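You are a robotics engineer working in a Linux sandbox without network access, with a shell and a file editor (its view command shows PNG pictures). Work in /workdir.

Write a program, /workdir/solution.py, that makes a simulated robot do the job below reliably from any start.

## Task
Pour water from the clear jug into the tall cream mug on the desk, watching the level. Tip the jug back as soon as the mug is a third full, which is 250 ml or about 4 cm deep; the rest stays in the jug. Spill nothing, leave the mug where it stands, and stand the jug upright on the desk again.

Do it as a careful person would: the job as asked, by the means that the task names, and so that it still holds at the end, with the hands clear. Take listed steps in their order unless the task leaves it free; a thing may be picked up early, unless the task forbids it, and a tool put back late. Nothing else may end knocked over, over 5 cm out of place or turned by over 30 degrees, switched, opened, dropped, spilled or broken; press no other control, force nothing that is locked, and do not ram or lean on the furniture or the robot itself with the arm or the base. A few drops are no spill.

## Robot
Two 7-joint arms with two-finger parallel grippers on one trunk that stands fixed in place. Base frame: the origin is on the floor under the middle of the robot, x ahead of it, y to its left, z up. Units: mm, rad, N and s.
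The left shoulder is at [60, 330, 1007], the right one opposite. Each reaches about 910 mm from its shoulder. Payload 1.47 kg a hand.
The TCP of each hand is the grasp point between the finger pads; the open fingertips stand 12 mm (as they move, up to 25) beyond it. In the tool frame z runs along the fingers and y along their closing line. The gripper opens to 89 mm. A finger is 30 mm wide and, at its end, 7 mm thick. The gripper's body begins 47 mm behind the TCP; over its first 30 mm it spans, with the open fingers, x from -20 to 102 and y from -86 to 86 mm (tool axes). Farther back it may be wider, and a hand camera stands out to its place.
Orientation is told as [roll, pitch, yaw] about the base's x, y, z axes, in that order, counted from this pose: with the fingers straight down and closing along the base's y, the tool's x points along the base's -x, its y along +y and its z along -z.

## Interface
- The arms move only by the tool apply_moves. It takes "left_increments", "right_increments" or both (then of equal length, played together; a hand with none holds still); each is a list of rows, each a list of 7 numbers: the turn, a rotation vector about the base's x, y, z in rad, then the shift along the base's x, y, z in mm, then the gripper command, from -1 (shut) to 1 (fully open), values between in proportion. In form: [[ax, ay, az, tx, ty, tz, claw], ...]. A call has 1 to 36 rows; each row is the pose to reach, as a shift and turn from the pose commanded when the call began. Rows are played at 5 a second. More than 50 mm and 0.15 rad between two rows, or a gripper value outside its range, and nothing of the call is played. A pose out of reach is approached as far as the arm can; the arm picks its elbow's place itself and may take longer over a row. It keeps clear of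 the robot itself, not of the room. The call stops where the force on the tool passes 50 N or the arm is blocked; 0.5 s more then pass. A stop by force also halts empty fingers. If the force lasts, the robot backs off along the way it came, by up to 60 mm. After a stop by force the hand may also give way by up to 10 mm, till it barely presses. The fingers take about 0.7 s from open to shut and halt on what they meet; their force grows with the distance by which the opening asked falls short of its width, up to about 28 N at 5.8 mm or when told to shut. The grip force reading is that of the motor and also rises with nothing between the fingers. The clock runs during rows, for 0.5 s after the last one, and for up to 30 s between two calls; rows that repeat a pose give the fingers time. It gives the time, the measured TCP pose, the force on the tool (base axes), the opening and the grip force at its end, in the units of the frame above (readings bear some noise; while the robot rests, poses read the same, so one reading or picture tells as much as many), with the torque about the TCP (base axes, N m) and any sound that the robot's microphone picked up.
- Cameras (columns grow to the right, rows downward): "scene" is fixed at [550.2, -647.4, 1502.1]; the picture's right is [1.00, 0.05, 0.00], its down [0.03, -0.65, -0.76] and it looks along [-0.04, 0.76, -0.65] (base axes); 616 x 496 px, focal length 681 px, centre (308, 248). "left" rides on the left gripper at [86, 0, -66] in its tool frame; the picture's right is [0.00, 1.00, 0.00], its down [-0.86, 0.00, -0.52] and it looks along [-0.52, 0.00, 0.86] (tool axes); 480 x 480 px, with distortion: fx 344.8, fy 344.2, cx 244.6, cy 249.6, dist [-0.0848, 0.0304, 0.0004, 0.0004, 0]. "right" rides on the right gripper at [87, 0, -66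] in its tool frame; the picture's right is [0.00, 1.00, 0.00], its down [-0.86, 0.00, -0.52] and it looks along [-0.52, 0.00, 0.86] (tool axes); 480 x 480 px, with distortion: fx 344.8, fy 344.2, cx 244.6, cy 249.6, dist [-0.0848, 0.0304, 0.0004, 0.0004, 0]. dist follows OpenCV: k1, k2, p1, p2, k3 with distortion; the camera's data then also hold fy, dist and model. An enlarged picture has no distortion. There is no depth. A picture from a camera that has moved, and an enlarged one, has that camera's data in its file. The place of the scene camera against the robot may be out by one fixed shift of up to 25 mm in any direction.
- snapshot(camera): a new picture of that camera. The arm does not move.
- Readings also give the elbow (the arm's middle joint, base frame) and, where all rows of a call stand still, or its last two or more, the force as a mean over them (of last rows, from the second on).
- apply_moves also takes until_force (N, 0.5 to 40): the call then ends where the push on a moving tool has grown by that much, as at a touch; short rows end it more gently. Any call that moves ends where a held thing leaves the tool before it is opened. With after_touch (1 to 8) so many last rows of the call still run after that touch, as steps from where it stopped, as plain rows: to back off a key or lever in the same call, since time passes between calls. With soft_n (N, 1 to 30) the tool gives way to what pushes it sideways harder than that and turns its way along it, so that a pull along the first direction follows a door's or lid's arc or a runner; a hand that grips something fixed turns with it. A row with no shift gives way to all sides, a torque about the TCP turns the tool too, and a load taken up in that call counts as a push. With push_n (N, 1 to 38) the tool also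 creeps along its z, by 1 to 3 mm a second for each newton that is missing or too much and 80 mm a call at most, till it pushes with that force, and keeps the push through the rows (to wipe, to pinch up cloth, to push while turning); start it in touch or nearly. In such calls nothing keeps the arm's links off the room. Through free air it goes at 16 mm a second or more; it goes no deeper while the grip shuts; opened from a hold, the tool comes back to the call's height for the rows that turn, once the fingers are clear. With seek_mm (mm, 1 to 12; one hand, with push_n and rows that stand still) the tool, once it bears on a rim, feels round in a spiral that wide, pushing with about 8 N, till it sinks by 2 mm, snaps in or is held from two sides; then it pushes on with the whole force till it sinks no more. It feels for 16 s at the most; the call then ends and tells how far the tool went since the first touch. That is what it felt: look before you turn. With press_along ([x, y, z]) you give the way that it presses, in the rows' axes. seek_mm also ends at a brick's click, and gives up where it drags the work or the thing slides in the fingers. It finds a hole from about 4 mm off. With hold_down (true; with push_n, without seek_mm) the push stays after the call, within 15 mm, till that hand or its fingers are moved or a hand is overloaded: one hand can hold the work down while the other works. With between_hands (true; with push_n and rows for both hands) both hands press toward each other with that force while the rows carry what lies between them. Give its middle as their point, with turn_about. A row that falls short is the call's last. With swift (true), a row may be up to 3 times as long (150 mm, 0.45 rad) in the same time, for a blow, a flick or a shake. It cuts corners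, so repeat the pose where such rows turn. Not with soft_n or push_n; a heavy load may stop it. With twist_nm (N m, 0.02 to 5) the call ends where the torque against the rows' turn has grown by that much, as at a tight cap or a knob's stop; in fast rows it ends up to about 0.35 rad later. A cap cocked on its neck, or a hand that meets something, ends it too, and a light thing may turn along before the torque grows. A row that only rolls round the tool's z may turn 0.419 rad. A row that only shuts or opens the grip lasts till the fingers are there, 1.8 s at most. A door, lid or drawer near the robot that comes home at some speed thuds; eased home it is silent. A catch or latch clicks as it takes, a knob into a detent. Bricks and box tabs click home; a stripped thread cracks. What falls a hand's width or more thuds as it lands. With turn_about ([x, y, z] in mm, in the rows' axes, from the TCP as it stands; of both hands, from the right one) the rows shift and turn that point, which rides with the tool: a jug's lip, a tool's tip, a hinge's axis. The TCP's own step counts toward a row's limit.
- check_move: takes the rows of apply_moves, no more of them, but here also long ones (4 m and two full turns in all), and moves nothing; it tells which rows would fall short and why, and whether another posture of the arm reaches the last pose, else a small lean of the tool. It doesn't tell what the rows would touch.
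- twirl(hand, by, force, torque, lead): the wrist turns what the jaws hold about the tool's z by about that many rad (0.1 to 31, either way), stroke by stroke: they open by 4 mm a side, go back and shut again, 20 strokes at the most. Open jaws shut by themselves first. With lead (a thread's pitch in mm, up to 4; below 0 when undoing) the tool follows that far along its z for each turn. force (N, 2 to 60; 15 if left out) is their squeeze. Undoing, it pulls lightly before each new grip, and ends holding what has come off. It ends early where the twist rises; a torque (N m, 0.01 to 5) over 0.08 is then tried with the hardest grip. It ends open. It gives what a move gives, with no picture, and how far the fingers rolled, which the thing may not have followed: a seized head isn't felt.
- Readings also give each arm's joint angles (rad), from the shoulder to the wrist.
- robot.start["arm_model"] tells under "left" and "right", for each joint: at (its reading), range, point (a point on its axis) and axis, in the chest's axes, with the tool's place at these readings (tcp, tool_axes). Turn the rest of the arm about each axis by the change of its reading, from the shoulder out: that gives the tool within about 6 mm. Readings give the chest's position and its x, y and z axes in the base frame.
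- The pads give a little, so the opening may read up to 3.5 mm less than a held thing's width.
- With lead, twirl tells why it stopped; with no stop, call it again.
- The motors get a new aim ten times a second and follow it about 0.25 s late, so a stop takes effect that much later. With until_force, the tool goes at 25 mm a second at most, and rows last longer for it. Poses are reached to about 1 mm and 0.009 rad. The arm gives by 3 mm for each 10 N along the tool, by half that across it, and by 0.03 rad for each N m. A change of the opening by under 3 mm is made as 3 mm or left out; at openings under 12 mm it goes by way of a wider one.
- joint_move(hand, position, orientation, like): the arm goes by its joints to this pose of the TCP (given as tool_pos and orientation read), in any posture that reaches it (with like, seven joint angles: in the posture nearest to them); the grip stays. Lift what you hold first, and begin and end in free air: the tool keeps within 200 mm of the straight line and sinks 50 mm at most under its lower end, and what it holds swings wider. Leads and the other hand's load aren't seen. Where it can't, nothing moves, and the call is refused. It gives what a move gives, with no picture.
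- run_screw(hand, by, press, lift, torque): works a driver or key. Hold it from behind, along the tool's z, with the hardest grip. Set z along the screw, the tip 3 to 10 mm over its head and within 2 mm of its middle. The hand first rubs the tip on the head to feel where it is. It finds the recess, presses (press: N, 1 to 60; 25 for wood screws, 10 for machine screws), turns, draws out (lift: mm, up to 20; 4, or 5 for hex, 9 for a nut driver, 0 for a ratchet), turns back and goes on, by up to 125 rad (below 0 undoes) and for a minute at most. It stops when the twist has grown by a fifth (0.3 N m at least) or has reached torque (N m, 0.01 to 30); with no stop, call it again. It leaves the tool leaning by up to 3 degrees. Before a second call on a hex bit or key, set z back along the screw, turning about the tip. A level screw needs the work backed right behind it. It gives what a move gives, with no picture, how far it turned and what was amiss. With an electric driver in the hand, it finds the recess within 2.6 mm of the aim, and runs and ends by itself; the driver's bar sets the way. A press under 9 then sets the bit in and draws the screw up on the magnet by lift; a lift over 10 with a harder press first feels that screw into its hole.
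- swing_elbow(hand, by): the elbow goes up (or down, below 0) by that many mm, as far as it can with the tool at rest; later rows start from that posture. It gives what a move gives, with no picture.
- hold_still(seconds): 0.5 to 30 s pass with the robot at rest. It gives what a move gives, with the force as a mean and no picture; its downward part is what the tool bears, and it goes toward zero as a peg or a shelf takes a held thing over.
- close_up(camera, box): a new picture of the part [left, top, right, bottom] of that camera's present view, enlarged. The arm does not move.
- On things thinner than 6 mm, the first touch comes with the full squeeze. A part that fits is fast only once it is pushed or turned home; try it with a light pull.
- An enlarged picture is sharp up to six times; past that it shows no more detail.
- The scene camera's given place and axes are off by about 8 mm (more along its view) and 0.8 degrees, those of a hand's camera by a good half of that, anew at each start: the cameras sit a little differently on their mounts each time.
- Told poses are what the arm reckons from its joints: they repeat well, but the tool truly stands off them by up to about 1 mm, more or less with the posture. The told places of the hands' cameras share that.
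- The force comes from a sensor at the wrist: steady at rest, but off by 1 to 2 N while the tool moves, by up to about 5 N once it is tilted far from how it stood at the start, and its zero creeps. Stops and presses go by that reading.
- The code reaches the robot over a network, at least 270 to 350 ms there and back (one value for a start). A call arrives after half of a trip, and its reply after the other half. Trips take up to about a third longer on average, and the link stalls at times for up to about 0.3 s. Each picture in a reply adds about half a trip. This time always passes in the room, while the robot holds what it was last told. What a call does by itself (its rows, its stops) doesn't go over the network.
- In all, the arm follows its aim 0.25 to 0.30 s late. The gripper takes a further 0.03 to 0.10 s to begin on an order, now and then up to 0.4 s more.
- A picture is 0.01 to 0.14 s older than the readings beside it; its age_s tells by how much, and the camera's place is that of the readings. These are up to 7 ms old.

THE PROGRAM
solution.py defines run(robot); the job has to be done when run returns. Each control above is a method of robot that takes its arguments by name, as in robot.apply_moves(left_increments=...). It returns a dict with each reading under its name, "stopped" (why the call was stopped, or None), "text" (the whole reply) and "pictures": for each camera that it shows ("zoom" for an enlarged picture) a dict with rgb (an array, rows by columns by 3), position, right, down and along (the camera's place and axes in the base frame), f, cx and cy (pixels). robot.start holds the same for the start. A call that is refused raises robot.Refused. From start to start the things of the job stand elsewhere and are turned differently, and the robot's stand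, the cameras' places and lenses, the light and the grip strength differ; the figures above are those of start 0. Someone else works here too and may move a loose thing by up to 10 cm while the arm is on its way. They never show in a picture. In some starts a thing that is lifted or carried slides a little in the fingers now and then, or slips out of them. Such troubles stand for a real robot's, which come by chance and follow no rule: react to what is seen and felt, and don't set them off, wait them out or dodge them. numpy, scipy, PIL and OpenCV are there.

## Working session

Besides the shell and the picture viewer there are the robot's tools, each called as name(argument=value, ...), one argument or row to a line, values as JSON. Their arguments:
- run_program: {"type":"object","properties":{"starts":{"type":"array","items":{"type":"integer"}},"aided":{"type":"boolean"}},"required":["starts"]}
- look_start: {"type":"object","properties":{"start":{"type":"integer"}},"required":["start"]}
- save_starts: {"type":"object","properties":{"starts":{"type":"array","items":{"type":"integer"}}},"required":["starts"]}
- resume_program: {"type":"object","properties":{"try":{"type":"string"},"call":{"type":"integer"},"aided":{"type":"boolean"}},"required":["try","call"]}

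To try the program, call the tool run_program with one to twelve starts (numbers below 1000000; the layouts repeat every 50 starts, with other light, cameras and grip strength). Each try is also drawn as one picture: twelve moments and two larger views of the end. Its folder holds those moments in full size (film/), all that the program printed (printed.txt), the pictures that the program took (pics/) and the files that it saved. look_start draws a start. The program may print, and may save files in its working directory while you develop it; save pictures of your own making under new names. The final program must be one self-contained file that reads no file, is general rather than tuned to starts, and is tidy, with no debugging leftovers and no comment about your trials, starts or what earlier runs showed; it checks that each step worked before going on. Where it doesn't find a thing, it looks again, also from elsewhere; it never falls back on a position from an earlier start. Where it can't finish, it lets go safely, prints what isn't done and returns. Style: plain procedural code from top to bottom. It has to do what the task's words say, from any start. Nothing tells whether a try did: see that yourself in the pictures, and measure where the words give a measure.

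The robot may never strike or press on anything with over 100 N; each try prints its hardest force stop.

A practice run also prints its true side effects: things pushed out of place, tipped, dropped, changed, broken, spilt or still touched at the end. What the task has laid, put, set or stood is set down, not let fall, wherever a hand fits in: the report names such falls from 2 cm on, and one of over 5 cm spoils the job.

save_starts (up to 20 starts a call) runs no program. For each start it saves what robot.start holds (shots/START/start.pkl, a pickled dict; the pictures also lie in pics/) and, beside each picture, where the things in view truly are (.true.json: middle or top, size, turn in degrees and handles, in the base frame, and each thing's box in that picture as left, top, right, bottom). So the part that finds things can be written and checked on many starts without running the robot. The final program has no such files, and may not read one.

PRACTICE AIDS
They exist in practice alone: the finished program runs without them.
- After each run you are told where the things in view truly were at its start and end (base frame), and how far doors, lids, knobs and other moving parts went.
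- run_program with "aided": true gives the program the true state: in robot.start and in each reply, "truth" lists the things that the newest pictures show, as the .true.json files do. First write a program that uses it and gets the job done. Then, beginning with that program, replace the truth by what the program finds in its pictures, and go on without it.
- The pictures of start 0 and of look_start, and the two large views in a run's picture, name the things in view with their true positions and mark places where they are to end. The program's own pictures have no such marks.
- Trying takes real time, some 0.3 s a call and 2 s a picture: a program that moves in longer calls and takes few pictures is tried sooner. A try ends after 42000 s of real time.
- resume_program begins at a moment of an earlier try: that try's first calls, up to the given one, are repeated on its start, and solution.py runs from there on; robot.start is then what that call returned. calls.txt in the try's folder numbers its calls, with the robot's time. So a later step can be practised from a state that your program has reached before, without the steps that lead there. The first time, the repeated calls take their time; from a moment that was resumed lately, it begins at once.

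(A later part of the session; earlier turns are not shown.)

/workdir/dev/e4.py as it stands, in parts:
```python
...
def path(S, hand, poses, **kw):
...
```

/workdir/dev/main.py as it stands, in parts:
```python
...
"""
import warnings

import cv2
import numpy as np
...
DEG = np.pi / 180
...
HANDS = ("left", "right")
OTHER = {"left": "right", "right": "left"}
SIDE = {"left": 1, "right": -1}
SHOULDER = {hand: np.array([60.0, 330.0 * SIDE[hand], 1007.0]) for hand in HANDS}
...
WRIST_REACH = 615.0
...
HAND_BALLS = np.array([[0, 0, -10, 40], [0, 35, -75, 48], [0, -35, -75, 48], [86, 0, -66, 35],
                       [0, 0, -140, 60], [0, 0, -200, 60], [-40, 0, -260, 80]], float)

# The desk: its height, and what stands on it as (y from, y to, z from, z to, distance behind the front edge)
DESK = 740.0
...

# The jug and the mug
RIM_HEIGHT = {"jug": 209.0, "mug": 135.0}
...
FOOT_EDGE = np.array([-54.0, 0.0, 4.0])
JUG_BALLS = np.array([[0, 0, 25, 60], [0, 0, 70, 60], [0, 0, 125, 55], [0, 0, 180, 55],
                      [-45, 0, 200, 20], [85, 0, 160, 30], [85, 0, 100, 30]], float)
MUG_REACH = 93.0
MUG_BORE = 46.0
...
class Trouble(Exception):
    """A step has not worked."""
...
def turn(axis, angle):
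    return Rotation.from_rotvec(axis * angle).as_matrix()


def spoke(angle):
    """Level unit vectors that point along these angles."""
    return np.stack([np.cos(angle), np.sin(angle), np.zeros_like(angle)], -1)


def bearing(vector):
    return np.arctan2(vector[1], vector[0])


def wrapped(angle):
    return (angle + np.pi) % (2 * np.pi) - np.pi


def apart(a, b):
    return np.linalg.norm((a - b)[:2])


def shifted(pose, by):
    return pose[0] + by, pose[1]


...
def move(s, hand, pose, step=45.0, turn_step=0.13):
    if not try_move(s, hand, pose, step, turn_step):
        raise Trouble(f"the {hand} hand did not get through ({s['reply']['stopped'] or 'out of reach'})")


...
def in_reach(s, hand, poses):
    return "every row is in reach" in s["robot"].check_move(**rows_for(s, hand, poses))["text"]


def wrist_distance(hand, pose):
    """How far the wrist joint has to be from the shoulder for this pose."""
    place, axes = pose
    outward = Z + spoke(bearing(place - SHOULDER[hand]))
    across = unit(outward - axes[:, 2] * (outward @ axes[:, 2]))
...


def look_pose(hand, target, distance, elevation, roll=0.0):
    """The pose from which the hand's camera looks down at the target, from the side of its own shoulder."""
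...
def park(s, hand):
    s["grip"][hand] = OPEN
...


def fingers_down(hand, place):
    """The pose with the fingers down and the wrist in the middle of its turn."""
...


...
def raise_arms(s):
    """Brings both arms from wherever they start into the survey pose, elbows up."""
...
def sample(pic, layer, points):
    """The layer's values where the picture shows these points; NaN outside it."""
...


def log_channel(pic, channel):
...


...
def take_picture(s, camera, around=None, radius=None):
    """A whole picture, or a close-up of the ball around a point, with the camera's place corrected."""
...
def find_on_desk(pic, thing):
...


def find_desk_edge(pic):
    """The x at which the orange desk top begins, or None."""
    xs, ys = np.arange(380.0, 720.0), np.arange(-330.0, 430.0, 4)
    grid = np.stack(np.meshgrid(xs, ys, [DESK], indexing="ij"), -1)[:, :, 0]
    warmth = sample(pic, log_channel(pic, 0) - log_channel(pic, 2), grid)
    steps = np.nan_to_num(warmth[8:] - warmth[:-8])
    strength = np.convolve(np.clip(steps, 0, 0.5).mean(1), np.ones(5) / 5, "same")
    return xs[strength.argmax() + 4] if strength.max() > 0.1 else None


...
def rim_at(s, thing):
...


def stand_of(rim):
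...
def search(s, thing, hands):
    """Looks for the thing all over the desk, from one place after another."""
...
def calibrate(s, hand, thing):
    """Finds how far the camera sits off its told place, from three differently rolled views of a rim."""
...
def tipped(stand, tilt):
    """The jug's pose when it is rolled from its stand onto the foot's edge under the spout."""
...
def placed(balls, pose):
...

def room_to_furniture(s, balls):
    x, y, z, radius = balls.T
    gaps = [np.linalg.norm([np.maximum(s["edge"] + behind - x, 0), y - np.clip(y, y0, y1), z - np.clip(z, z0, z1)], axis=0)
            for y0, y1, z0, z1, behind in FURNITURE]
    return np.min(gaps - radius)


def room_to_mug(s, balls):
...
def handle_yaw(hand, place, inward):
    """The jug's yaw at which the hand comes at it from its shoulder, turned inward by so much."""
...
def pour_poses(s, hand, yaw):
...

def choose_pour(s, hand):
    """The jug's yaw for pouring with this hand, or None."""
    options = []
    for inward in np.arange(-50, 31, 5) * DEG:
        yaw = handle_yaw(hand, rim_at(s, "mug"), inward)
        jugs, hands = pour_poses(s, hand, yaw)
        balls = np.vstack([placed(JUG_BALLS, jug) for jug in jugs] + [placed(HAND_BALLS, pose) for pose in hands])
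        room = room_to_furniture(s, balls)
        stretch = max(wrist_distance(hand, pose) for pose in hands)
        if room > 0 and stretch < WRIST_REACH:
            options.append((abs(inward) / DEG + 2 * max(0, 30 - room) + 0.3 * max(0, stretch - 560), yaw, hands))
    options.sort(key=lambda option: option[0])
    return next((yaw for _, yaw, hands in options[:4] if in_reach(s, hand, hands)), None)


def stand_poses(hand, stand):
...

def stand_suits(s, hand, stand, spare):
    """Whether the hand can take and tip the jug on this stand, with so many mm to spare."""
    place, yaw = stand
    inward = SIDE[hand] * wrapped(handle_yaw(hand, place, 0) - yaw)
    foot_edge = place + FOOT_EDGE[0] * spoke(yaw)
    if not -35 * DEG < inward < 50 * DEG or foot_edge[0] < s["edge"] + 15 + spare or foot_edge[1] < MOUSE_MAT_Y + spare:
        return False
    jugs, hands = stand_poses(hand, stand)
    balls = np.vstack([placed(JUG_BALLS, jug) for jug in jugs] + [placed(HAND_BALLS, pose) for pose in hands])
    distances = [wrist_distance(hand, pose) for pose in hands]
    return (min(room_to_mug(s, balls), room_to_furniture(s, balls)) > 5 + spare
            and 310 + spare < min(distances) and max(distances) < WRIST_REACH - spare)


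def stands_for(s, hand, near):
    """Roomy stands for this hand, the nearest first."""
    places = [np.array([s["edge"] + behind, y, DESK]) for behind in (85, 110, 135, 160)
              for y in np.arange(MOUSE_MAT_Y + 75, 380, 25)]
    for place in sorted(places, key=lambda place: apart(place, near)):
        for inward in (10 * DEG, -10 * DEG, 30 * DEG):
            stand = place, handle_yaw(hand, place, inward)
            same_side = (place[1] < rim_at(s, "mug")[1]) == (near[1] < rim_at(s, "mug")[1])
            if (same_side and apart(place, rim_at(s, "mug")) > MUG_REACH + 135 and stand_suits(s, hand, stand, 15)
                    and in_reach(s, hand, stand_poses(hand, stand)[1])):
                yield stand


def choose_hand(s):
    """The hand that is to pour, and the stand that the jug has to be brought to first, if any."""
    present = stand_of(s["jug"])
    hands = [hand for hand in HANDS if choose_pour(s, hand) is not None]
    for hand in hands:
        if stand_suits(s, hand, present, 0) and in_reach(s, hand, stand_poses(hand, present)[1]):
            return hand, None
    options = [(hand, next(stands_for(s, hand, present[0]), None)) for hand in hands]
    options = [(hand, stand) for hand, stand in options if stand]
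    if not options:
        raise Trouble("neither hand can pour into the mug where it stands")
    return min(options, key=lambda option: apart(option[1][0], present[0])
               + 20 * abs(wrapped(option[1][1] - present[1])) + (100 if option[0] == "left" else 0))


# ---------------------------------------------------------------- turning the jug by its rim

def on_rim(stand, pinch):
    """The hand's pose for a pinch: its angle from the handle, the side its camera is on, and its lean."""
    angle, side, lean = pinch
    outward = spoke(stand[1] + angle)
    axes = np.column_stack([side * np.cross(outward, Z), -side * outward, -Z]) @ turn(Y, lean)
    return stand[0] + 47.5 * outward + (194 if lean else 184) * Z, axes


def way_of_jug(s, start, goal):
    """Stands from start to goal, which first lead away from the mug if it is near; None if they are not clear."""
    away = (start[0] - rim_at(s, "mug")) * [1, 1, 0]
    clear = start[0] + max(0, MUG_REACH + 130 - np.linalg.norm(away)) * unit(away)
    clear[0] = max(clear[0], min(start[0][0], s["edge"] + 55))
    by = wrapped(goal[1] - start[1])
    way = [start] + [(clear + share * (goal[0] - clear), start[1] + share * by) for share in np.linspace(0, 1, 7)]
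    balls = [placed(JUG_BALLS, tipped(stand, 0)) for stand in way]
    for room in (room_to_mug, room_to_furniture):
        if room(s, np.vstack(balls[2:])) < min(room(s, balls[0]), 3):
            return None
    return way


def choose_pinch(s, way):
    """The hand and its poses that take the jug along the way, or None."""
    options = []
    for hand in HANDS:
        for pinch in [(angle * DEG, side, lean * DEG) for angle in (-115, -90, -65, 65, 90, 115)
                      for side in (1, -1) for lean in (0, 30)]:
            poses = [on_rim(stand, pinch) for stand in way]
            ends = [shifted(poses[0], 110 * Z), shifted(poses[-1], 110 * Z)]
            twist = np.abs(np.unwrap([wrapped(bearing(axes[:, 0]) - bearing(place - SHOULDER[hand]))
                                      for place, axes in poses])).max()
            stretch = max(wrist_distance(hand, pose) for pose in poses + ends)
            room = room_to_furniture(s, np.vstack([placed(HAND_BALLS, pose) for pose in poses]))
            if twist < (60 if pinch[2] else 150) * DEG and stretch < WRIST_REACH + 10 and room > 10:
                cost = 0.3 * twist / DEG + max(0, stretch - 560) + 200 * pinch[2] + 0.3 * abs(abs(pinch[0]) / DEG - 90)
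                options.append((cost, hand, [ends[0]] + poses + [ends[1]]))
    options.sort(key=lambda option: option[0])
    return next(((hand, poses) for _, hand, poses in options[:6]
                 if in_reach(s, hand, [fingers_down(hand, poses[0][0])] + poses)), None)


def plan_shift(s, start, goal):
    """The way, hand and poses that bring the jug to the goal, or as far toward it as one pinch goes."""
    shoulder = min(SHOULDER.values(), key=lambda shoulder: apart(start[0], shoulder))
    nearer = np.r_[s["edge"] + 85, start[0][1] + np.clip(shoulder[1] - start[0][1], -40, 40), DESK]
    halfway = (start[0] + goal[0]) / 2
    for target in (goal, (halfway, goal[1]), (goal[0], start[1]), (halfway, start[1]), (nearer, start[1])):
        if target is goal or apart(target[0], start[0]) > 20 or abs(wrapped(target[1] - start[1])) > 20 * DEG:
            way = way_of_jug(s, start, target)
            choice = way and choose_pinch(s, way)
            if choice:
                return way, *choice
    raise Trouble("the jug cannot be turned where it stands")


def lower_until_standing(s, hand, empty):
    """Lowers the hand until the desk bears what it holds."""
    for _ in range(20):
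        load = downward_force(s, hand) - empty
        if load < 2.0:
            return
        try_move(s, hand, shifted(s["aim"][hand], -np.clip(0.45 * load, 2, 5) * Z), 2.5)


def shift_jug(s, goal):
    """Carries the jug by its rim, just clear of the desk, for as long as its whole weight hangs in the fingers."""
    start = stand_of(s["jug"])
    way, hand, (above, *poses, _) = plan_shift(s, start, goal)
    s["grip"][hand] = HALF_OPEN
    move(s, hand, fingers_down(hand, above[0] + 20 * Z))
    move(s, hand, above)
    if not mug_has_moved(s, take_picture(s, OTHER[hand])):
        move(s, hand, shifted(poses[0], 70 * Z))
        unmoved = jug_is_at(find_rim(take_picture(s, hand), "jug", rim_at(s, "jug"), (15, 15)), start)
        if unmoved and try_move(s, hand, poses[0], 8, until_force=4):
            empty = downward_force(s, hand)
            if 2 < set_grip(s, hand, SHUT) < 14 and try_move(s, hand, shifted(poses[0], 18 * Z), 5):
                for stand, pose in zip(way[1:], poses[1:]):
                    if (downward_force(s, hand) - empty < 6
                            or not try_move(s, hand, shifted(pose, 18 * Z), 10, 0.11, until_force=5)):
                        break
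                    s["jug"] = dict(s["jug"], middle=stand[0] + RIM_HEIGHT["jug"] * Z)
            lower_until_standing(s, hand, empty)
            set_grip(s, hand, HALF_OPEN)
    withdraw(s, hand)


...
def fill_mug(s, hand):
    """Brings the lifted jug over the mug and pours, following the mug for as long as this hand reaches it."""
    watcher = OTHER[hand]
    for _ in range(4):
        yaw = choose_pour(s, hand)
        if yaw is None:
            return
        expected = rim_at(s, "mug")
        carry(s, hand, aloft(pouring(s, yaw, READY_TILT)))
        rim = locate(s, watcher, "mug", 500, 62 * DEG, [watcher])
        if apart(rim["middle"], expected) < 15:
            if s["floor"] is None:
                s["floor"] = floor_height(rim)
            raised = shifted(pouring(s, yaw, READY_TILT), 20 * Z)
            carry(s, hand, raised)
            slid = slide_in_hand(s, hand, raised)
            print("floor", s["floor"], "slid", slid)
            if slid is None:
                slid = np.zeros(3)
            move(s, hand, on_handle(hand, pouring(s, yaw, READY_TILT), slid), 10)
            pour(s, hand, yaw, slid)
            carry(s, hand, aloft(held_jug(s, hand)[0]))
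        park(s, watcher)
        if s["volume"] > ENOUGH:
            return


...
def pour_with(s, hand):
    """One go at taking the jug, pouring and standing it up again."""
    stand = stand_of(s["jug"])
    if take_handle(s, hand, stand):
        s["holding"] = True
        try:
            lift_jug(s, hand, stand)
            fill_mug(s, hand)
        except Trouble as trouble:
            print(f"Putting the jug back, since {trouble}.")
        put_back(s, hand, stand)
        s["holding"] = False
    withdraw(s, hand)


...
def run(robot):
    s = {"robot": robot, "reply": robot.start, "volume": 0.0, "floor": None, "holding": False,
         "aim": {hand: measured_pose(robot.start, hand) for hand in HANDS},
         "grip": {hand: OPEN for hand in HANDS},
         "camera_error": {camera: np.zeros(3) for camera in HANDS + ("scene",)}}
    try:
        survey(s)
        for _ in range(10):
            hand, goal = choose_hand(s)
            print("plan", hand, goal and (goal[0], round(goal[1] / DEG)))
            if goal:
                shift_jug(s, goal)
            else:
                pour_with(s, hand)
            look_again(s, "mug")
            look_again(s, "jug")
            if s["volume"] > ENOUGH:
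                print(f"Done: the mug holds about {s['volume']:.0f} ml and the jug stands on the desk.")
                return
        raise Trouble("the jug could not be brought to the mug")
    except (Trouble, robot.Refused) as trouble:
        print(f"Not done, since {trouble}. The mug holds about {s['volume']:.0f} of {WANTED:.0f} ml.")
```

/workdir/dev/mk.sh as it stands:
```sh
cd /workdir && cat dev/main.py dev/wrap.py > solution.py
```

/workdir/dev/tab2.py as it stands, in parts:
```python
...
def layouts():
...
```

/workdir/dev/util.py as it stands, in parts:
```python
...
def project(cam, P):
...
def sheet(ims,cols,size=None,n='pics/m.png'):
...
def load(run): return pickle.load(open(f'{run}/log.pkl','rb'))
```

View /workdir/pics/m.png

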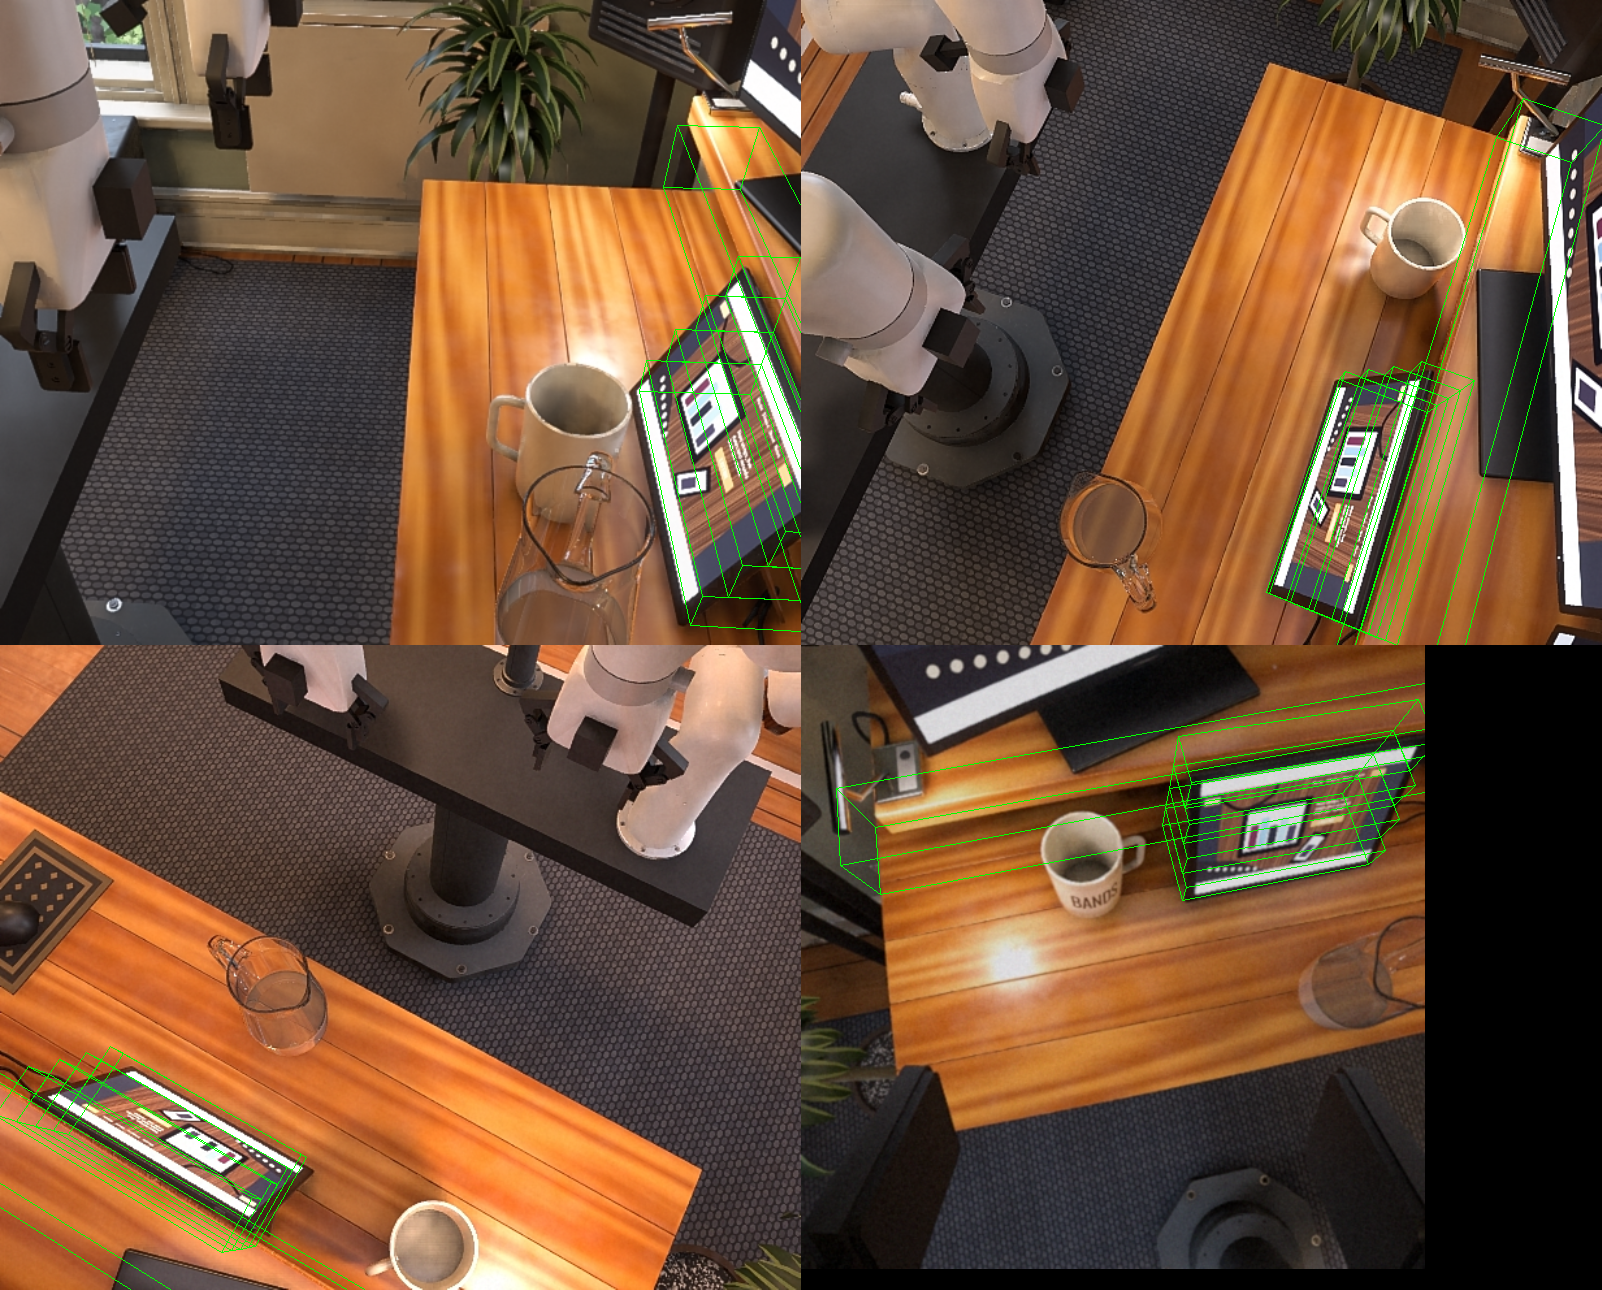

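```bash
cd /workdir; cat > /tmp/e.py <<'E'
import sys; sys.path.insert(0,'dev')
from util import *
from scipy.optimize import least_squares
C=json.load(open('dev/corners.json'))
sc=lambda k:pickle.load(open(f'shots/{k}/start.pkl','rb'))['pictures']['scene']
S9=dict(load('runs/010_start9'))['survey_left']['pictures']['left']
def tri(obs):
    r=least_squares(lambda p:np.concatenate([project(c,p+np.r_[C[str(k)],0])-q for k,c,q in obs]),[300,0,1000]); print(r.x.round(),r.fun.round())
tri([(0,sc(0),(568,54)),(21,sc(21),(569,100)),(9,S9,(91.5,84.6))])
tri([(0,sc(0),(694/1.3,97/1.3)),(21,sc(21),(719/1.3,118/1.3)),(9,S9,(77/1.3,168/1.3))])
E
python3 /tmp/e.py; cat runs/013_start6/printed.txt | head -70; grep -n "" runs/013_start6/calls.txt | head -5
```

```text
[ 375. -183. 1027.] [-5. -1. -0.  8. -5. -2.]
[ 361. -111.  956.] [ 2. -2.  1.  0.  1.  3.]
35 survey   jug err [-0.8  1.8] -0.5 mug err [2.8 2.4] edge 586 cam [ 5.9  1.  -3.9] [-6.9 -1.9 11.3]
plan left None
64 take_handle True  jug err [-0.8  0.8] -0.5 mug err [-0.4 -1.1]
78 lift_jug   jug tilt 52 mug err [-0.4 -1.1]
floor 4.75 slid [-1.9 -3.9 -3.6] load 1335.3720693170233
pour 56.0 t 101.2 load 1315 seen None vol 0 flow 0.0 M [0.13, 0.09, 0.01]
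pour 58.0 t 104.5 load 1335 seen None vol -20 flow 0.0 M [0.09, 0.06, 0.04]
pour 60.0 t 107.7 load 1325 seen None vol -10 flow 0.0 M [0.04, 0.06, 0.03]
pour 62.0 t 111.1 load 1315 seen None vol 0 flow 0.0 M [-0.01, 0.07, 0.0]
pour 64.0 t 114.3 load 1325 seen None vol -10 flow 0.0 M [-0.05, 0.03, -0.01]
pour 66.0 t 117.5 load 1346 seen None vol -31 flow 0.0 M [-0.08, 0.01, 0.0]
pour 68.0 t 121.5 load 1335 seen None vol -20 flow 0.0 M [-0.12, 0.02, 0.03]
pour 70.0 t 124.7 load 1356 seen None vol -41 flow 0.0 M [-0.15, -0.03, 0.02]
pour 72.0 t 128.0 load 1315 seen None vol 0 flow 0.0 M [-0.2, 0.0, -0.01]
pour 74.0 t 131.2 load 1295 seen None vol 20 flow 0.0 M [-0.21, -0.01, 0.03]
pour 76.0 t 134.5 load 1254 seen 130 vol 95 flow 30.0 M [-0.24, -0.04, 0.0]
pour 77.2 t 138.6 load 1182 seen 203 vol 185 flow 35.7 M [-0.26, -0.03, 0.01]
pour 78.0 t 141.8 load 1142 seen 196 vol 211 flow 10.4 M [-0.28, 0.01, 0.01]
pour 78.5 t 145.0 load 1121 seen 213 vol 222 flow 4.5 M [-0.28, -0.01, -0.02]
pour 78.9 t 148.2 load 1111 seen 219 vol 226 flow 1.5 M [-0.28, -0.02, 0.03]
pour 79.2 t 151.6 load 1121 seen 239 vol 227 flow 0.7 M [-0.27, -0.06, 0.01]
pour 81.2 t 154.7 load 1081 seen 258 vol 263 flow 14.2 M [-0.3, -0.01, 0.0]
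after load 1060 seen 269.2282072273381
164 pour   jug tilt 55 mug err [0.3 0.2]
171 fill_mug   jug tilt 49 mug err [0.3 0.2]
   ! stand_jug stopped in row 19 (left hand): the force on the tool changed by as much as was asked; the commanded pose now lies on the row's line, as far along as the tool got []
down 40 high 1.4 load 7.4 of 10.8 [0.57, 0.07, 0.06]
down 33 high 0.3 load -0.7 of 10.8 [0.34, 0.07, 0.04]
down 26 high 2.1 load 0.6 of 10.8 [0.46, 0.1, 0.09]
down 19 high 3.4 load 6.0 of 10.8 [0.54, 0.12, 0.07]
down 12 high 2.8 load 3.0 of 10.8 [0.32, 0.04, -0.01]
down 5 high 3.2 load 1.8 of 10.8 [0.19, 0.04, -0.07]
down 2 high 3.2 load 0.1 of 10.8 [0.26, -0.17, -0.01]
down -0 high 3.2 load -4.8 of 10.8 [0.27, -0.08, -0.05]
211 stand_jug   jug tilt 4 mug err [0.3 0.2]
223 let_go_of_handle   jug err [-0.3  4.9] 0.5 mug err [0.3 0.2]
227 look_again   jug err [-1.   1.1] 0.2 mug err [0.3 0.2]
233 look_again   jug err [-1.   1.1] 0.2 mug err [3.  2.4]
volume 269.2282072273381 285.8472323648281
1:1 3.6 s joint_move
2:2 7.5 s joint_move
3:3 7.8 s snapshot
4:4 8.3 s snapshot
5:5 11.6 s apply_moves
```

```bash
cd /workdir; cat > /tmp/e.py <<'E'
import sys; sys.path.insert(0,'dev')
from util import *
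C=json.load(open('dev/corners.json'))
st=lambda k,c:pickle.load(open(f'shots/{k}/start.pkl','rb'))['pictures'][c]
S=lambda k:dict(load(f'runs/010_start{k}'))['survey_left']['pictures']['left']
ims=[]
for k,cam in ((9,S(9)),(21,S(21)),(1,S(1)),(21,st(21,'left')),(17,st(17,'left')),(8,st(8,'left'))):
    im=cv2.resize(cam['rgb'],None,fx=1.1,fy=1.1); o=np.r_[C[str(k)],0]
    for x,z,col in ((361,956,(0,255,0)),(377,956,(0,255,255)),(375,1027,(255,0,255))):
        for y in range(-900,-100,25):
            q=(project(cam,np.array([x,y,z])+o)*1.1).astype(int); cv2.circle(im,tuple(q.tolist()),2,col,-1)
    ims.append(im)
sheet(ims,3)
E
python3 /tmp/e.py
```

```text
(no output)
```

View /workdir/pics/m.png

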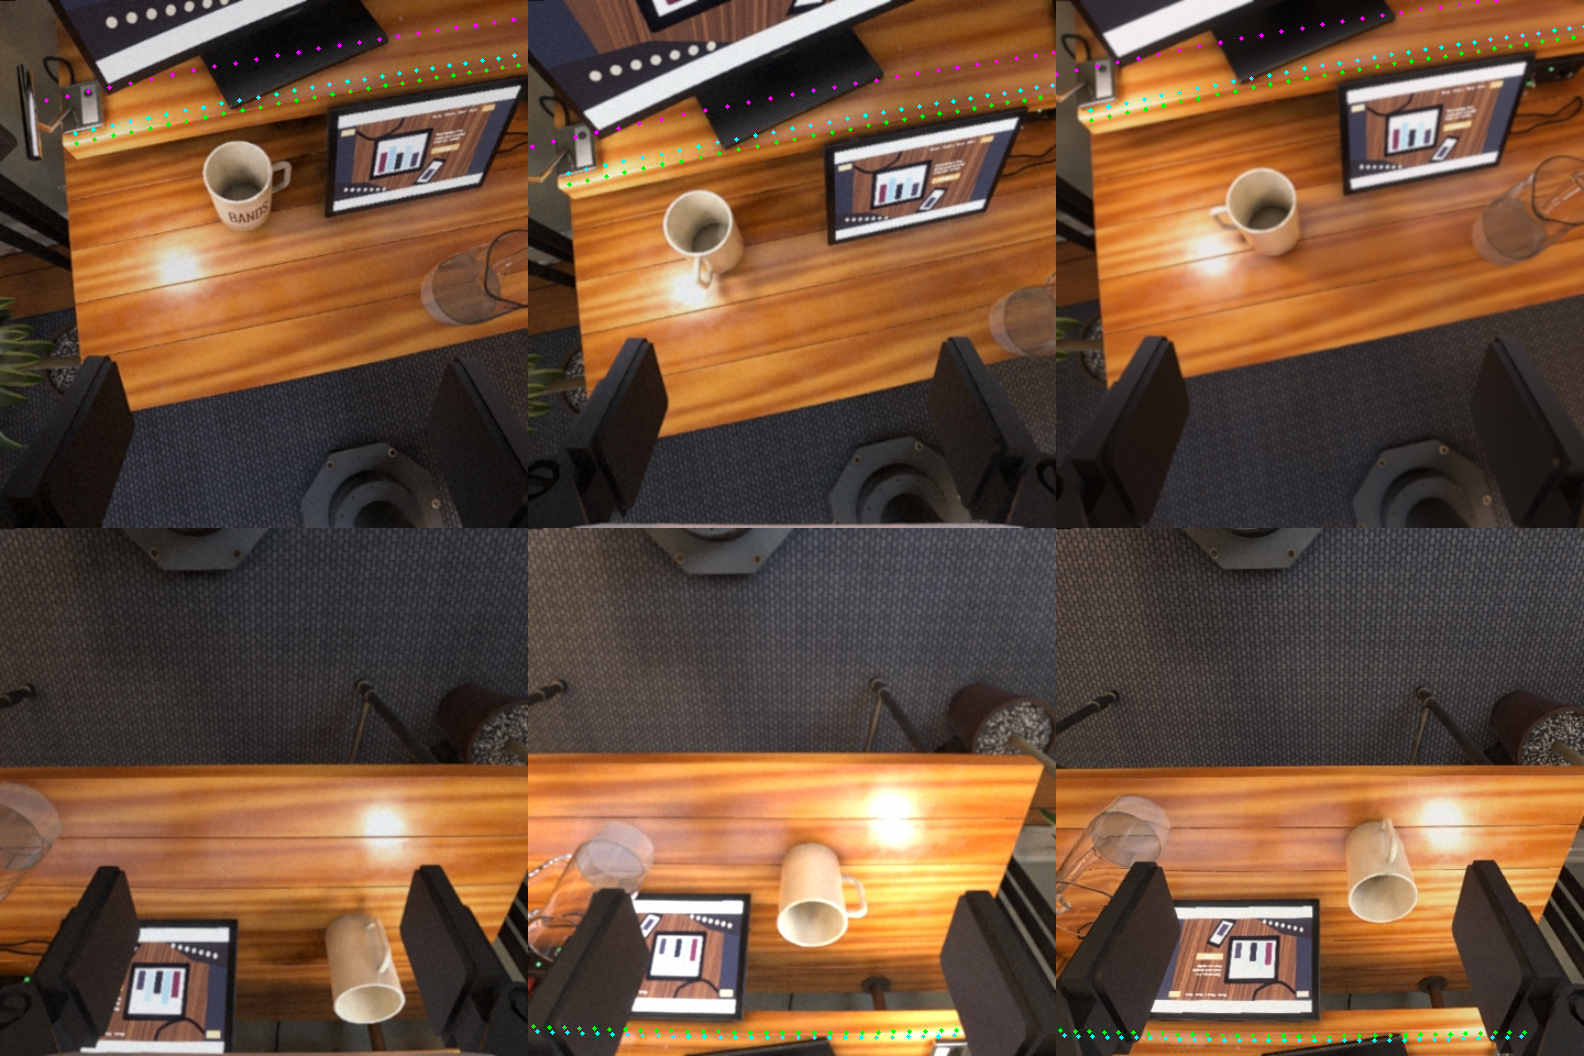

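```bash
cd /workdir; cp dev/main.py dev/main_v1.py; python3 - <<'E'
import re
t=open('dev/main.py').read()
def rep(a,b,n=1):
    global t
    assert t.count(a)>=1,a
    assert n==0 or t.count(a)==n,(a,t.count(a))
    t=t.replace(a,b)
def func(name,new):
    global t
    m=re.search(r'^def %s\(.*?(?=^def |^# -----|\Z)'%name,t,re.S|re.M); assert m,name
    t=t[:m.start()]+(new.strip('\n')+'\n\n\n' if new else '')+t[m.end():]
a=t.index('# The desk: its height'); b=t.index('# The jug and the mug')
t=t[:a]+'''# The desk. What stands on it is told from its near left corner: (x from, y from, y to, z from, z to)
DESK = 740.0
DESK_AREA = (np.array([720.0, 40.0]), (260.0, 520.0))
SURVEY_AT = {"left": np.array([690.0, 200.0, 850.0]), "right": np.array([660.0, -150.0, 850.0])}
FURNITURE = ((360, -1400, -90, 175, 600),   # shelf and screens
             (267, -780, -467, 0, 50),      # tablet, leaning back
             (290, -780, -467, 50, 100),
             (313, -780, -467, 100, 150),
             (335, -780, -467, 150, 205),
             (275, -140, -95, 285, 330),    # lamp
             (315, -145, -90, 200, 285))
MOUSE_MAT = -980.0

'''+t[b:]
rep('''JUG_BALLS = np.array([[0, 0, 25, 60], [0, 0, 70, 60], [0, 0, 125, 55], [0, 0, 180, 55],
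                      [-45, 0, 200, 20], [85, 0, 160, 30], [85, 0, 100, 30]], float)
''','''JUG_BALLS = np.array([[0, 0, 50, 60], [0, 0, 105, 58], [0, 0, 160, 54], [-48, 0, 200, 16], [85, 0, 160, 30], [85, 0, 100, 30]]
                     + [[radius * np.cos(angle), radius * np.sin(angle), height, 16]
                        for radius, height in ((45, 12), (37, 198)) for angle in np.arange(8) * 45 * DEG])
''')
func('find_desk_edge','''
def find_desk_corner(pic):
    """The near left corner of the orange desk top, or None."""
    xs, ys = np.arange(380.0, 920.0, 2), np.arange(-100.0, 760.0, 2)
    grid = np.stack(np.meshgrid(xs, ys, [DESK], indexing="ij"), -1)[:, :, 0]
    warmth = sample(pic, log_channel(pic, 0) - log_channel(pic, 2), grid)

    def border(places, values):
        strength = np.clip(np.nan_to_num(values[6:] - values[:-6]), 0, 0.5).mean(1)
        strength = np.convolve(strength, np.ones(5) / 5, "same")
        return places[strength.argmax() + 3] if strength.max() > 0.12 else None

    front = border(xs, warmth[xs < 700][:, ys < 450])
    end = front and border(ys[::-1], warmth[(xs > front) & (xs < front + 300)][:, ys > 450].T[::-1])
    return np.array([front, end, DESK]) if end else None
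''')
func('survey','''
def find_desk(s):
    for shift in (0 * X, 100 * Y, 80 * X + 100 * Y):
        move(s, "left", look_pose("left", SURVEY_AT["left"] + shift, 560, 78 * DEG))
        corner = find_desk_corner(take_picture(s, "left"))
        if corner is not None:
            park(s, "left")
            return corner
    raise Trouble("the desk's corner is not to be seen")


def survey(s):
    raise_arms(s)
    s["corner"] = find_desk(s)
    pics = {hand: take_picture(s, hand) for hand in HANDS}
    for hand, thing in (("right", "jug"), ("left", "mug")):
        s[thing] = find_on_desk(pics[hand], thing) or find_on_desk(pics[OTHER[hand]], thing) or search(s, thing, HANDS)
    calibrate(s, "left", "mug")
    calibrate(s, "right", "jug")
''')
func('room_to_furniture','''
def room_to_furniture(s, balls):
    x, y, z = (balls[:, :3] - s["corner"]).T
    gaps = [np.linalg.norm([np.maximum(x0 - x, 0), y - np.clip(y, y0, y1), z - np.clip(z, z0, z1)], axis=0)
            for x0, y0, y1, z0, z1 in FURNITURE]
    return np.min(gaps - balls[:, 3])
''')
func('choose_pour','''
def choose_pour(s, hand):
    """How awkward it is to pour with this hand and the jug's yaw for it, or None."""
    options = []
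    for inward in np.arange(-60, 31, 5) * DEG:
        yaw = handle_yaw(hand, rim_at(s, "mug"), inward)
        jugs, hands = pour_poses(s, hand, yaw)
        room = room_to_furniture(s, balls_of(jugs, hands))
        stretch = max(wrist_distance(hand, pose) for pose in hands)
        if room > -5 and stretch < WRIST_REACH + 15:
            options.append((abs(inward) / DEG + 3 * max(0, 30 - room) + max(0, stretch - 570), yaw, hands))
    options.sort(key=lambda option: option[0])
    return next(((cost, yaw) for cost, yaw, hands in options[:6] if in_reach(s, hand, hands)), None)
''')
rep('''def room_to_furniture(s, balls):''','''def balls_of(jugs, hands):
    return np.vstack([placed(JUG_BALLS, jug) for jug in jugs] + [placed(HAND_BALLS, pose) for pose in hands])


def room_to_furniture(s, balls):''')
func('stand_suits','''
def stand_suits(s, hand, stand, spare):
    """Whether the hand can take and tip the jug on this stand, with so many mm to spare."""
    place, yaw = stand
    inward = SIDE[hand] * wrapped(handle_yaw(hand, place, 0) - yaw)
    foot_edge = place + FOOT_EDGE[0] * spoke(yaw) - s["corner"]
    if not -35 * DEG < inward < 50 * DEG or foot_edge[0] < 15 + spare or foot_edge[1] < MOUSE_MAT + spare:
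        return False
    jugs, hands = stand_poses(hand, stand)
    balls = balls_of(jugs, hands)
    distances = [wrist_distance(hand, pose) for pose in hands]
    return (min(room_to_mug(s, balls), room_to_furniture(s, balls)) > 5 + spare
            and 310 + spare < min(distances) and max(distances) < WRIST_REACH - spare
            and in_reach(s, hand, hands))
''')
func('stands_for','''
def free_places(s, near):
    """Places on the bare desk, on the same side of the mug as near, where the jug can be turned; the nearest first."""
    mug = rim_at(s, "mug")
    places = [s["corner"] + [x, y, 0] for x in (80, 105, 130, 155) for y in np.arange(MOUSE_MAT + 75, -150, 25)]
    places = [place for place in places
              if apart(place, mug) > MUG_REACH + 130 and (place[1] < mug[1]) == (near[1] < mug[1])]
    return sorted(places, key=lambda place: apart(place, near))


def stands_for(s, hand, near):
    """Roomy stands for this hand, the nearest first."""
    for place in free_places(s, near):
        stands = [(place, handle_yaw(hand, place, inward * DEG)) for inward in (10, -10, 30)]
        yield from islice((stand for stand in stands if stand_suits(s, hand, stand, 15)), 1)
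''')
func('choose_hand','')
a=t.index('# ---------------------------------------------------------------- turning the jug by its rim'); b=t.index('def on_rim')
t=t[:a]+t[b:]
func('way_of_jug','''
def way_of_jug(s, start, goal, by):
    """Stands that take the jug to the goal and turn it by so much, first clear of its neighbours; or None."""
    first_room = [room(s, balls_of([tipped(start, 0)], [])) for room in (room_to_mug, room_to_furniture)]
    for lead in (0.0, 0.5, 1.0):
        clear = start[0] + lead * (goal - start[0])
        way = [start] + [(clear + share * (goal - clear), start[1] + share * by) for share in np.linspace(0, 1, 7)]
        balls = balls_of([tipped(stand, 0) for stand in way[1:]], [])
        if room_to_mug(s, balls) >= min(first_room[0], 5) and room_to_furniture(s, balls) >= min(first_room[1], 5):
            return way
    return None
''')
func('choose_pinch','''
def choose_pinch(s, way):
    """The hand and its poses that take the jug along the way, or None."""
    options = []
    for pinch in product(np.array([-115, -90, -65, 65, 90, 115]) * DEG, (1, -1), (0, 30 * DEG)):
        poses = [on_rim(stand, pinch) for stand in way]
        poses = [shifted(poses[0], 110 * Z)] + poses + [shifted(poses[-1], 110 * Z)]
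        for hand in HANDS if room_to_furniture(s, balls_of([], poses)) > 10 else ():
            twist = np.abs(np.unwrap([wrapped(bearing(axes[:, 0]) - bearing(place - SHOULDER[hand]))
                                      for place, axes in poses])).max()
            if twist < (60 if pinch[2] else 150) * DEG:
                stretch = max(wrist_distance(hand, pose) for pose in poses)
                cost = 0.3 * twist / DEG + max(0, stretch - 560) + 200 * pinch[2] + 0.3 * abs(abs(pinch[0]) / DEG - 90)
                if stretch < WRIST_REACH + 10:
                    options.append((cost, hand, poses))
    options.sort(key=lambda option: option[0])
    return next(((hand, poses) for _, hand, poses in options[:6]
                 if in_reach(s, hand, [fingers_down(hand, poses[0][0])] + poses)), None)
''')
func('plan_shift','''
def one_shift(s, start, goals):
    """The way, hand and poses that bring the jug to one of the goals with a single pinch, or None."""
    for place, yaw in goals:
        by = wrapped(yaw - start[1])
        for angle in (by, by - np.sign(by) * 2 * np.pi)[:1 + int(abs(by) > 120 * DEG)]:
            way = way_of_jug(s, start, place, angle)
            choice = way and choose_pinch(s, way)
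            if choice:
                return way, *choice
    return None


def plan_shift(s, hand):
    """How many pinches bring the jug to a stand that suits this hand, and the first of them; or None."""
    start = stand_of(s["jug"])
    if stand_suits(s, hand, start, 0):
        return 0, None
    goals = list(islice(stands_for(s, hand, start[0]), 8))
    shift = one_shift(s, start, goals)
    if shift:
        return 1, shift
    places = sorted(free_places(s, start[0]), key=lambda place: apart(place, start[0]) + 3 * place[0])
    for stop in [(place, start[1] + by * DEG) for place in places[:8] for by in (0, -45, 45)]:
        shift = one_shift(s, start, [stop])
        if shift and one_shift(s, stop, goals[:3]):
            return 2, shift
    return None


def plan(s):
    """The hand that is to pour, and the shift that the jug needs first, if any."""
    options = []
    for hand in HANDS:
        pour_choice = choose_pour(s, hand)
        shifts = pour_choice and plan_shift(s, hand)
        if shifts:
            options.append((pour_choice[0] + 50 * shifts[0], hand, shifts[1]))
    if not options:
        raise Trouble("neither hand can bring the jug to the mug")
    return min(options, key=lambda option: option[0])[1:]


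# ---------------------------------------------------------------- the jug by its rim
''')
rep('''def shift_jug(s, goal):''','''def shift_jug(s, way, hand, poses):''')
rep('''    start = stand_of(s["jug"])
    way, hand, (above, *poses, _) = plan_shift(s, start, goal)
''','''    above, *poses, _ = poses
''')
rep('rim_at(s, "jug"), (15, 15)), start)','rim_at(s, "jug"), (15, 15)), way[0])')
rep('''        yaw = choose_pour(s, hand)
        if yaw is None:
            return
''','''        choice = choose_pour(s, hand)
        if not choice:
            return
        yaw = choice[1]
''')
rep('''            hand, goal = choose_hand(s)
            print("plan", hand, goal and (goal[0], round(goal[1] / DEG)))
            if goal:
                shift_jug(s, goal)
''','''            hand, shift = plan(s)
            if shift:
                shift_jug(s, *shift)
''')
rep('import warnings\n','import warnings\nfrom itertools import islice, product\n')
rep('''        s["holding"] = True\n''',''); rep('''        s["holding"] = False\n''',''); rep(' "holding": False,','')
t=t.replace('rim\n\n\ndef lower_until','rim\n\ndef lower_until')
open('dev/main.py','w').write(t)
E
cat > dev/plan.py <<'E'
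import sys; sys.path.insert(0,'dev')
import main,time,json
from main import *
from tab2 import layouts
np.set_printoptions(precision=0,suppress=True)
main.in_reach=lambda *a:True
C=json.load(open('dev/corners.json'))
def sim(j,a,m,corner):
    s={'corner':np.r_[corner,740.],'mug':{'middle':np.r_[m,875]},'jug':{'middle':np.r_[j,949],'axes':turn(Z,a)}}
    out=''
    for k in range(5):
        try:
            hand,shift=plan(s)
            if not shift:
                yaw=choose_pour(s,hand)[1]; jugs,hands=pour_poses(s,hand,yaw)
                out+=' POUR %s inward %.0f room %.0f stretch %.0f'%(hand,SIDE[hand]*wrapped(handle_yaw(hand,rim_at(s,'mug'),0)-yaw)/DEG,room_to_furniture(s,balls_of(jugs,hands)),max(wrist_distance(hand,p) for p in hands)); return k,out
            way,h,poses=shift
            out+=' | %s -> %s %.0f%s'%(h[0],way[-1][0][:2],way[-1][1]/DEG,' lean' if poses[0][1][2,2]>-0.99 else '')
            s['jug']={'middle':way[-1][0]+209*Z,'axes':turn(Z,way[-1][1])}
        except Trouble as t: return -1,out+' TROUBLE '+str(t)
    return -1,out+' LOOP'
if __name__=='__main__':
  for k,(j,a,m,b) in layouts().items():
    t=time.time(); o=sim(j,a,m,C[str(k)])[1]
    print(k,C[str(k)],j,round(a/DEG),m,o,'%.1fs'%(time.time()-t))
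E
python3 dev/plan.py
python3 - <<'E'
import sys; sys.path.insert(0,'dev')
from main import *
from util import load
for k in (1,5,9,10,13,18,21,22): print(k,find_desk_corner(dict(load(f'runs/010_start{k}'))['survey_left']['pictures']['left']))
E
```

```text
0 [535, 595] [ 686. -215.] 74 [710. -14.]  | r -> [ 665. -260.] -53 POUR right inward -20 room 38 stretch 472 1.2s
1 [585, 595] [ 716. -135.] -67 [814. 270.]  | r -> [ 690. -135.] 44 lean POUR left inward -15 room 30 stretch 505 0.2s
2 [485, 595] [ 629. -253.] 83 [556. 104.]  | r -> [ 565. -310.] 48 POUR left inward 0 room 140 stretch 334 0.3s
3 [535, 595] [ 698. -244.] 110 [694. 109.]  | r -> [ 640. -235.] 56 POUR left inward 0 room 70 stretch 450 0.5s
4 [535, 595] [ 698. -212.] 163 [632.  76.]  | r -> [ 640. -210.] 312 POUR right inward -5 room 31 stretch 460 1.3s
5 [535, 645] [ 594. -109.] -77 [620. 336.]  | r -> [ 615. -110.] 62 POUR left inward 0 room 137 stretch 347 0.1s
6 [585, 545] [671. -69.] 92 [793. 216.]  | r -> [665. -60.] 67 POUR left inward -15 room 38 stretch 491 0.1s
7 [585, 545] [ 679. -303.] 83 [720. 161.]  | r -> [ 665. -210.] 58 POUR left inward 0 room 63 stretch 459 0.6s
8 [535, 645] [ 617. -128.] -67 [673. 278.]  | r -> [ 615. -135.] 40 POUR left inward 0 room 75 stretch 397 0.1s
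9 [535, 545] [ 619. -104.] -71 [854. 223.]  | r -> [ 615. -110.] 42 POUR left inward -35 room 0 stretch 565 0.1s
10 [535, 595] [601.  72.] 96 [753. 295.]  | l -> [615.  15.] 50 POUR left inward -15 room 32 stretch 443 0.1s
11 [535, 645] [652. -30.] -21 [720. 343.]  | r -> [640. -35.] 48 lean POUR left inward 0 room 39 stretch 439 0.1s
12 [585, 595] [ 682. -209.] 175 [700.  58.]  | r -> [ 690. -210.] 311 POUR right inward -10 room 40 stretch 498 1.2s
13 [535, 595] [633. -13.] -97 [807. 316.]  | r -> [615. -10.] -52 | r -> [615. -10.] 49 POUR left inward -40 room 36 stretch 522 0.6s
14 [535, 595] [604. -58.] 109 [683. 272.]  | r -> [615. -60.] 65 POUR left inward 0 room 60 stretch 407 0.4s
15 [535, 645] [627. -83.] 46 [583. 278.]  | r -> [615. -85.] 63 POUR left inward 0 room 154 stretch 316 0.1s
16 [535, 645] [ 637. -202.] -78 [647.   9.]  | r -> [ 640. -235.] -51 POUR right inward -5 room 41 stretch 437 1.0s
17 [485, 595] [644. -85.] -102 [683. 239.]  | r -> [ 615. -110.] 62 POUR left inward -10 room 39 stretch 380 0.2s
18 [535, 595] [ 689. -301.] -6 [741. 282.]  | r -> [ 640. -235.] 56 POUR left inward -10 room 34 stretch 433 0.1s
19 [535, 545] [ 695. -299.] -138 [700. 242.]  | r -> [ 640. -235.] -304 POUR left inward 0 room 37 stretch 426 0.2s
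20 [585, 545] [ 705. -160.] 46 [700. 265.]  POUR left inward 0 room 88 stretch 423 0.1s
21 [485, 595] [ 539. -168.] -42 [794. 331.]  | r -> [ 565. -160.] 36 POUR left inward -55 room 22 stretch 553 0.1s
22 [485, 595] [ 543. -107.] 10 [585.  72.]  | r -> [ 565. -310.] 48 POUR left inward 0 room 96 stretch 370 0.3s
23 [535, 645] [601.  -8.] -52 [762. 289.]  | l -> [615. -10.] 49 POUR left inward -15 room 44 stretch 452 0.1s
24 [535, 645] [ 625. -194.] 131 [578. 256.]  | r -> [ 615. -185.] 57 POUR left inward 0 room 158 stretch 314 0.1s
25 [585, 595] [ 745. -174.] 97 [858. 267.]  | r -> [ 715. -160.] 63 lean POUR left inward -30 room 32 stretch 556 0.1s
26 [485, 595] [ 647. -264.] 90 [634. -11.]  | r -> [ 640. -285.] -56 POUR right inward -15 room 34 stretch 406 1.1s
27 [535, 645] [703.  14.] -94 [768. 380.]  | l -> [615.  15.] -49 lean | l -> [615.  15.] 50 POUR left inward -20 room 36 stretch 459 0.6s
28 [535, 595] [605. -68.] -103 [682. 170.]  | r -> [ 615. -160.] 59 POUR left inward 0 room 81 stretch 422 0.2s
29 [535, 595] [ 624. -242.] -51 [626. 310.]  POUR right inward -5 room 33 stretch 608 0.1s
1 [586. 600. 740.]
5 [534. 648. 740.]
9 [528. 550. 740.]
10 [542. 596. 740.]
13 [536. 606. 740.]
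18 [538. 600. 740.]
21 [490. 594. 740.]
22 [486. 606. 740.]
```

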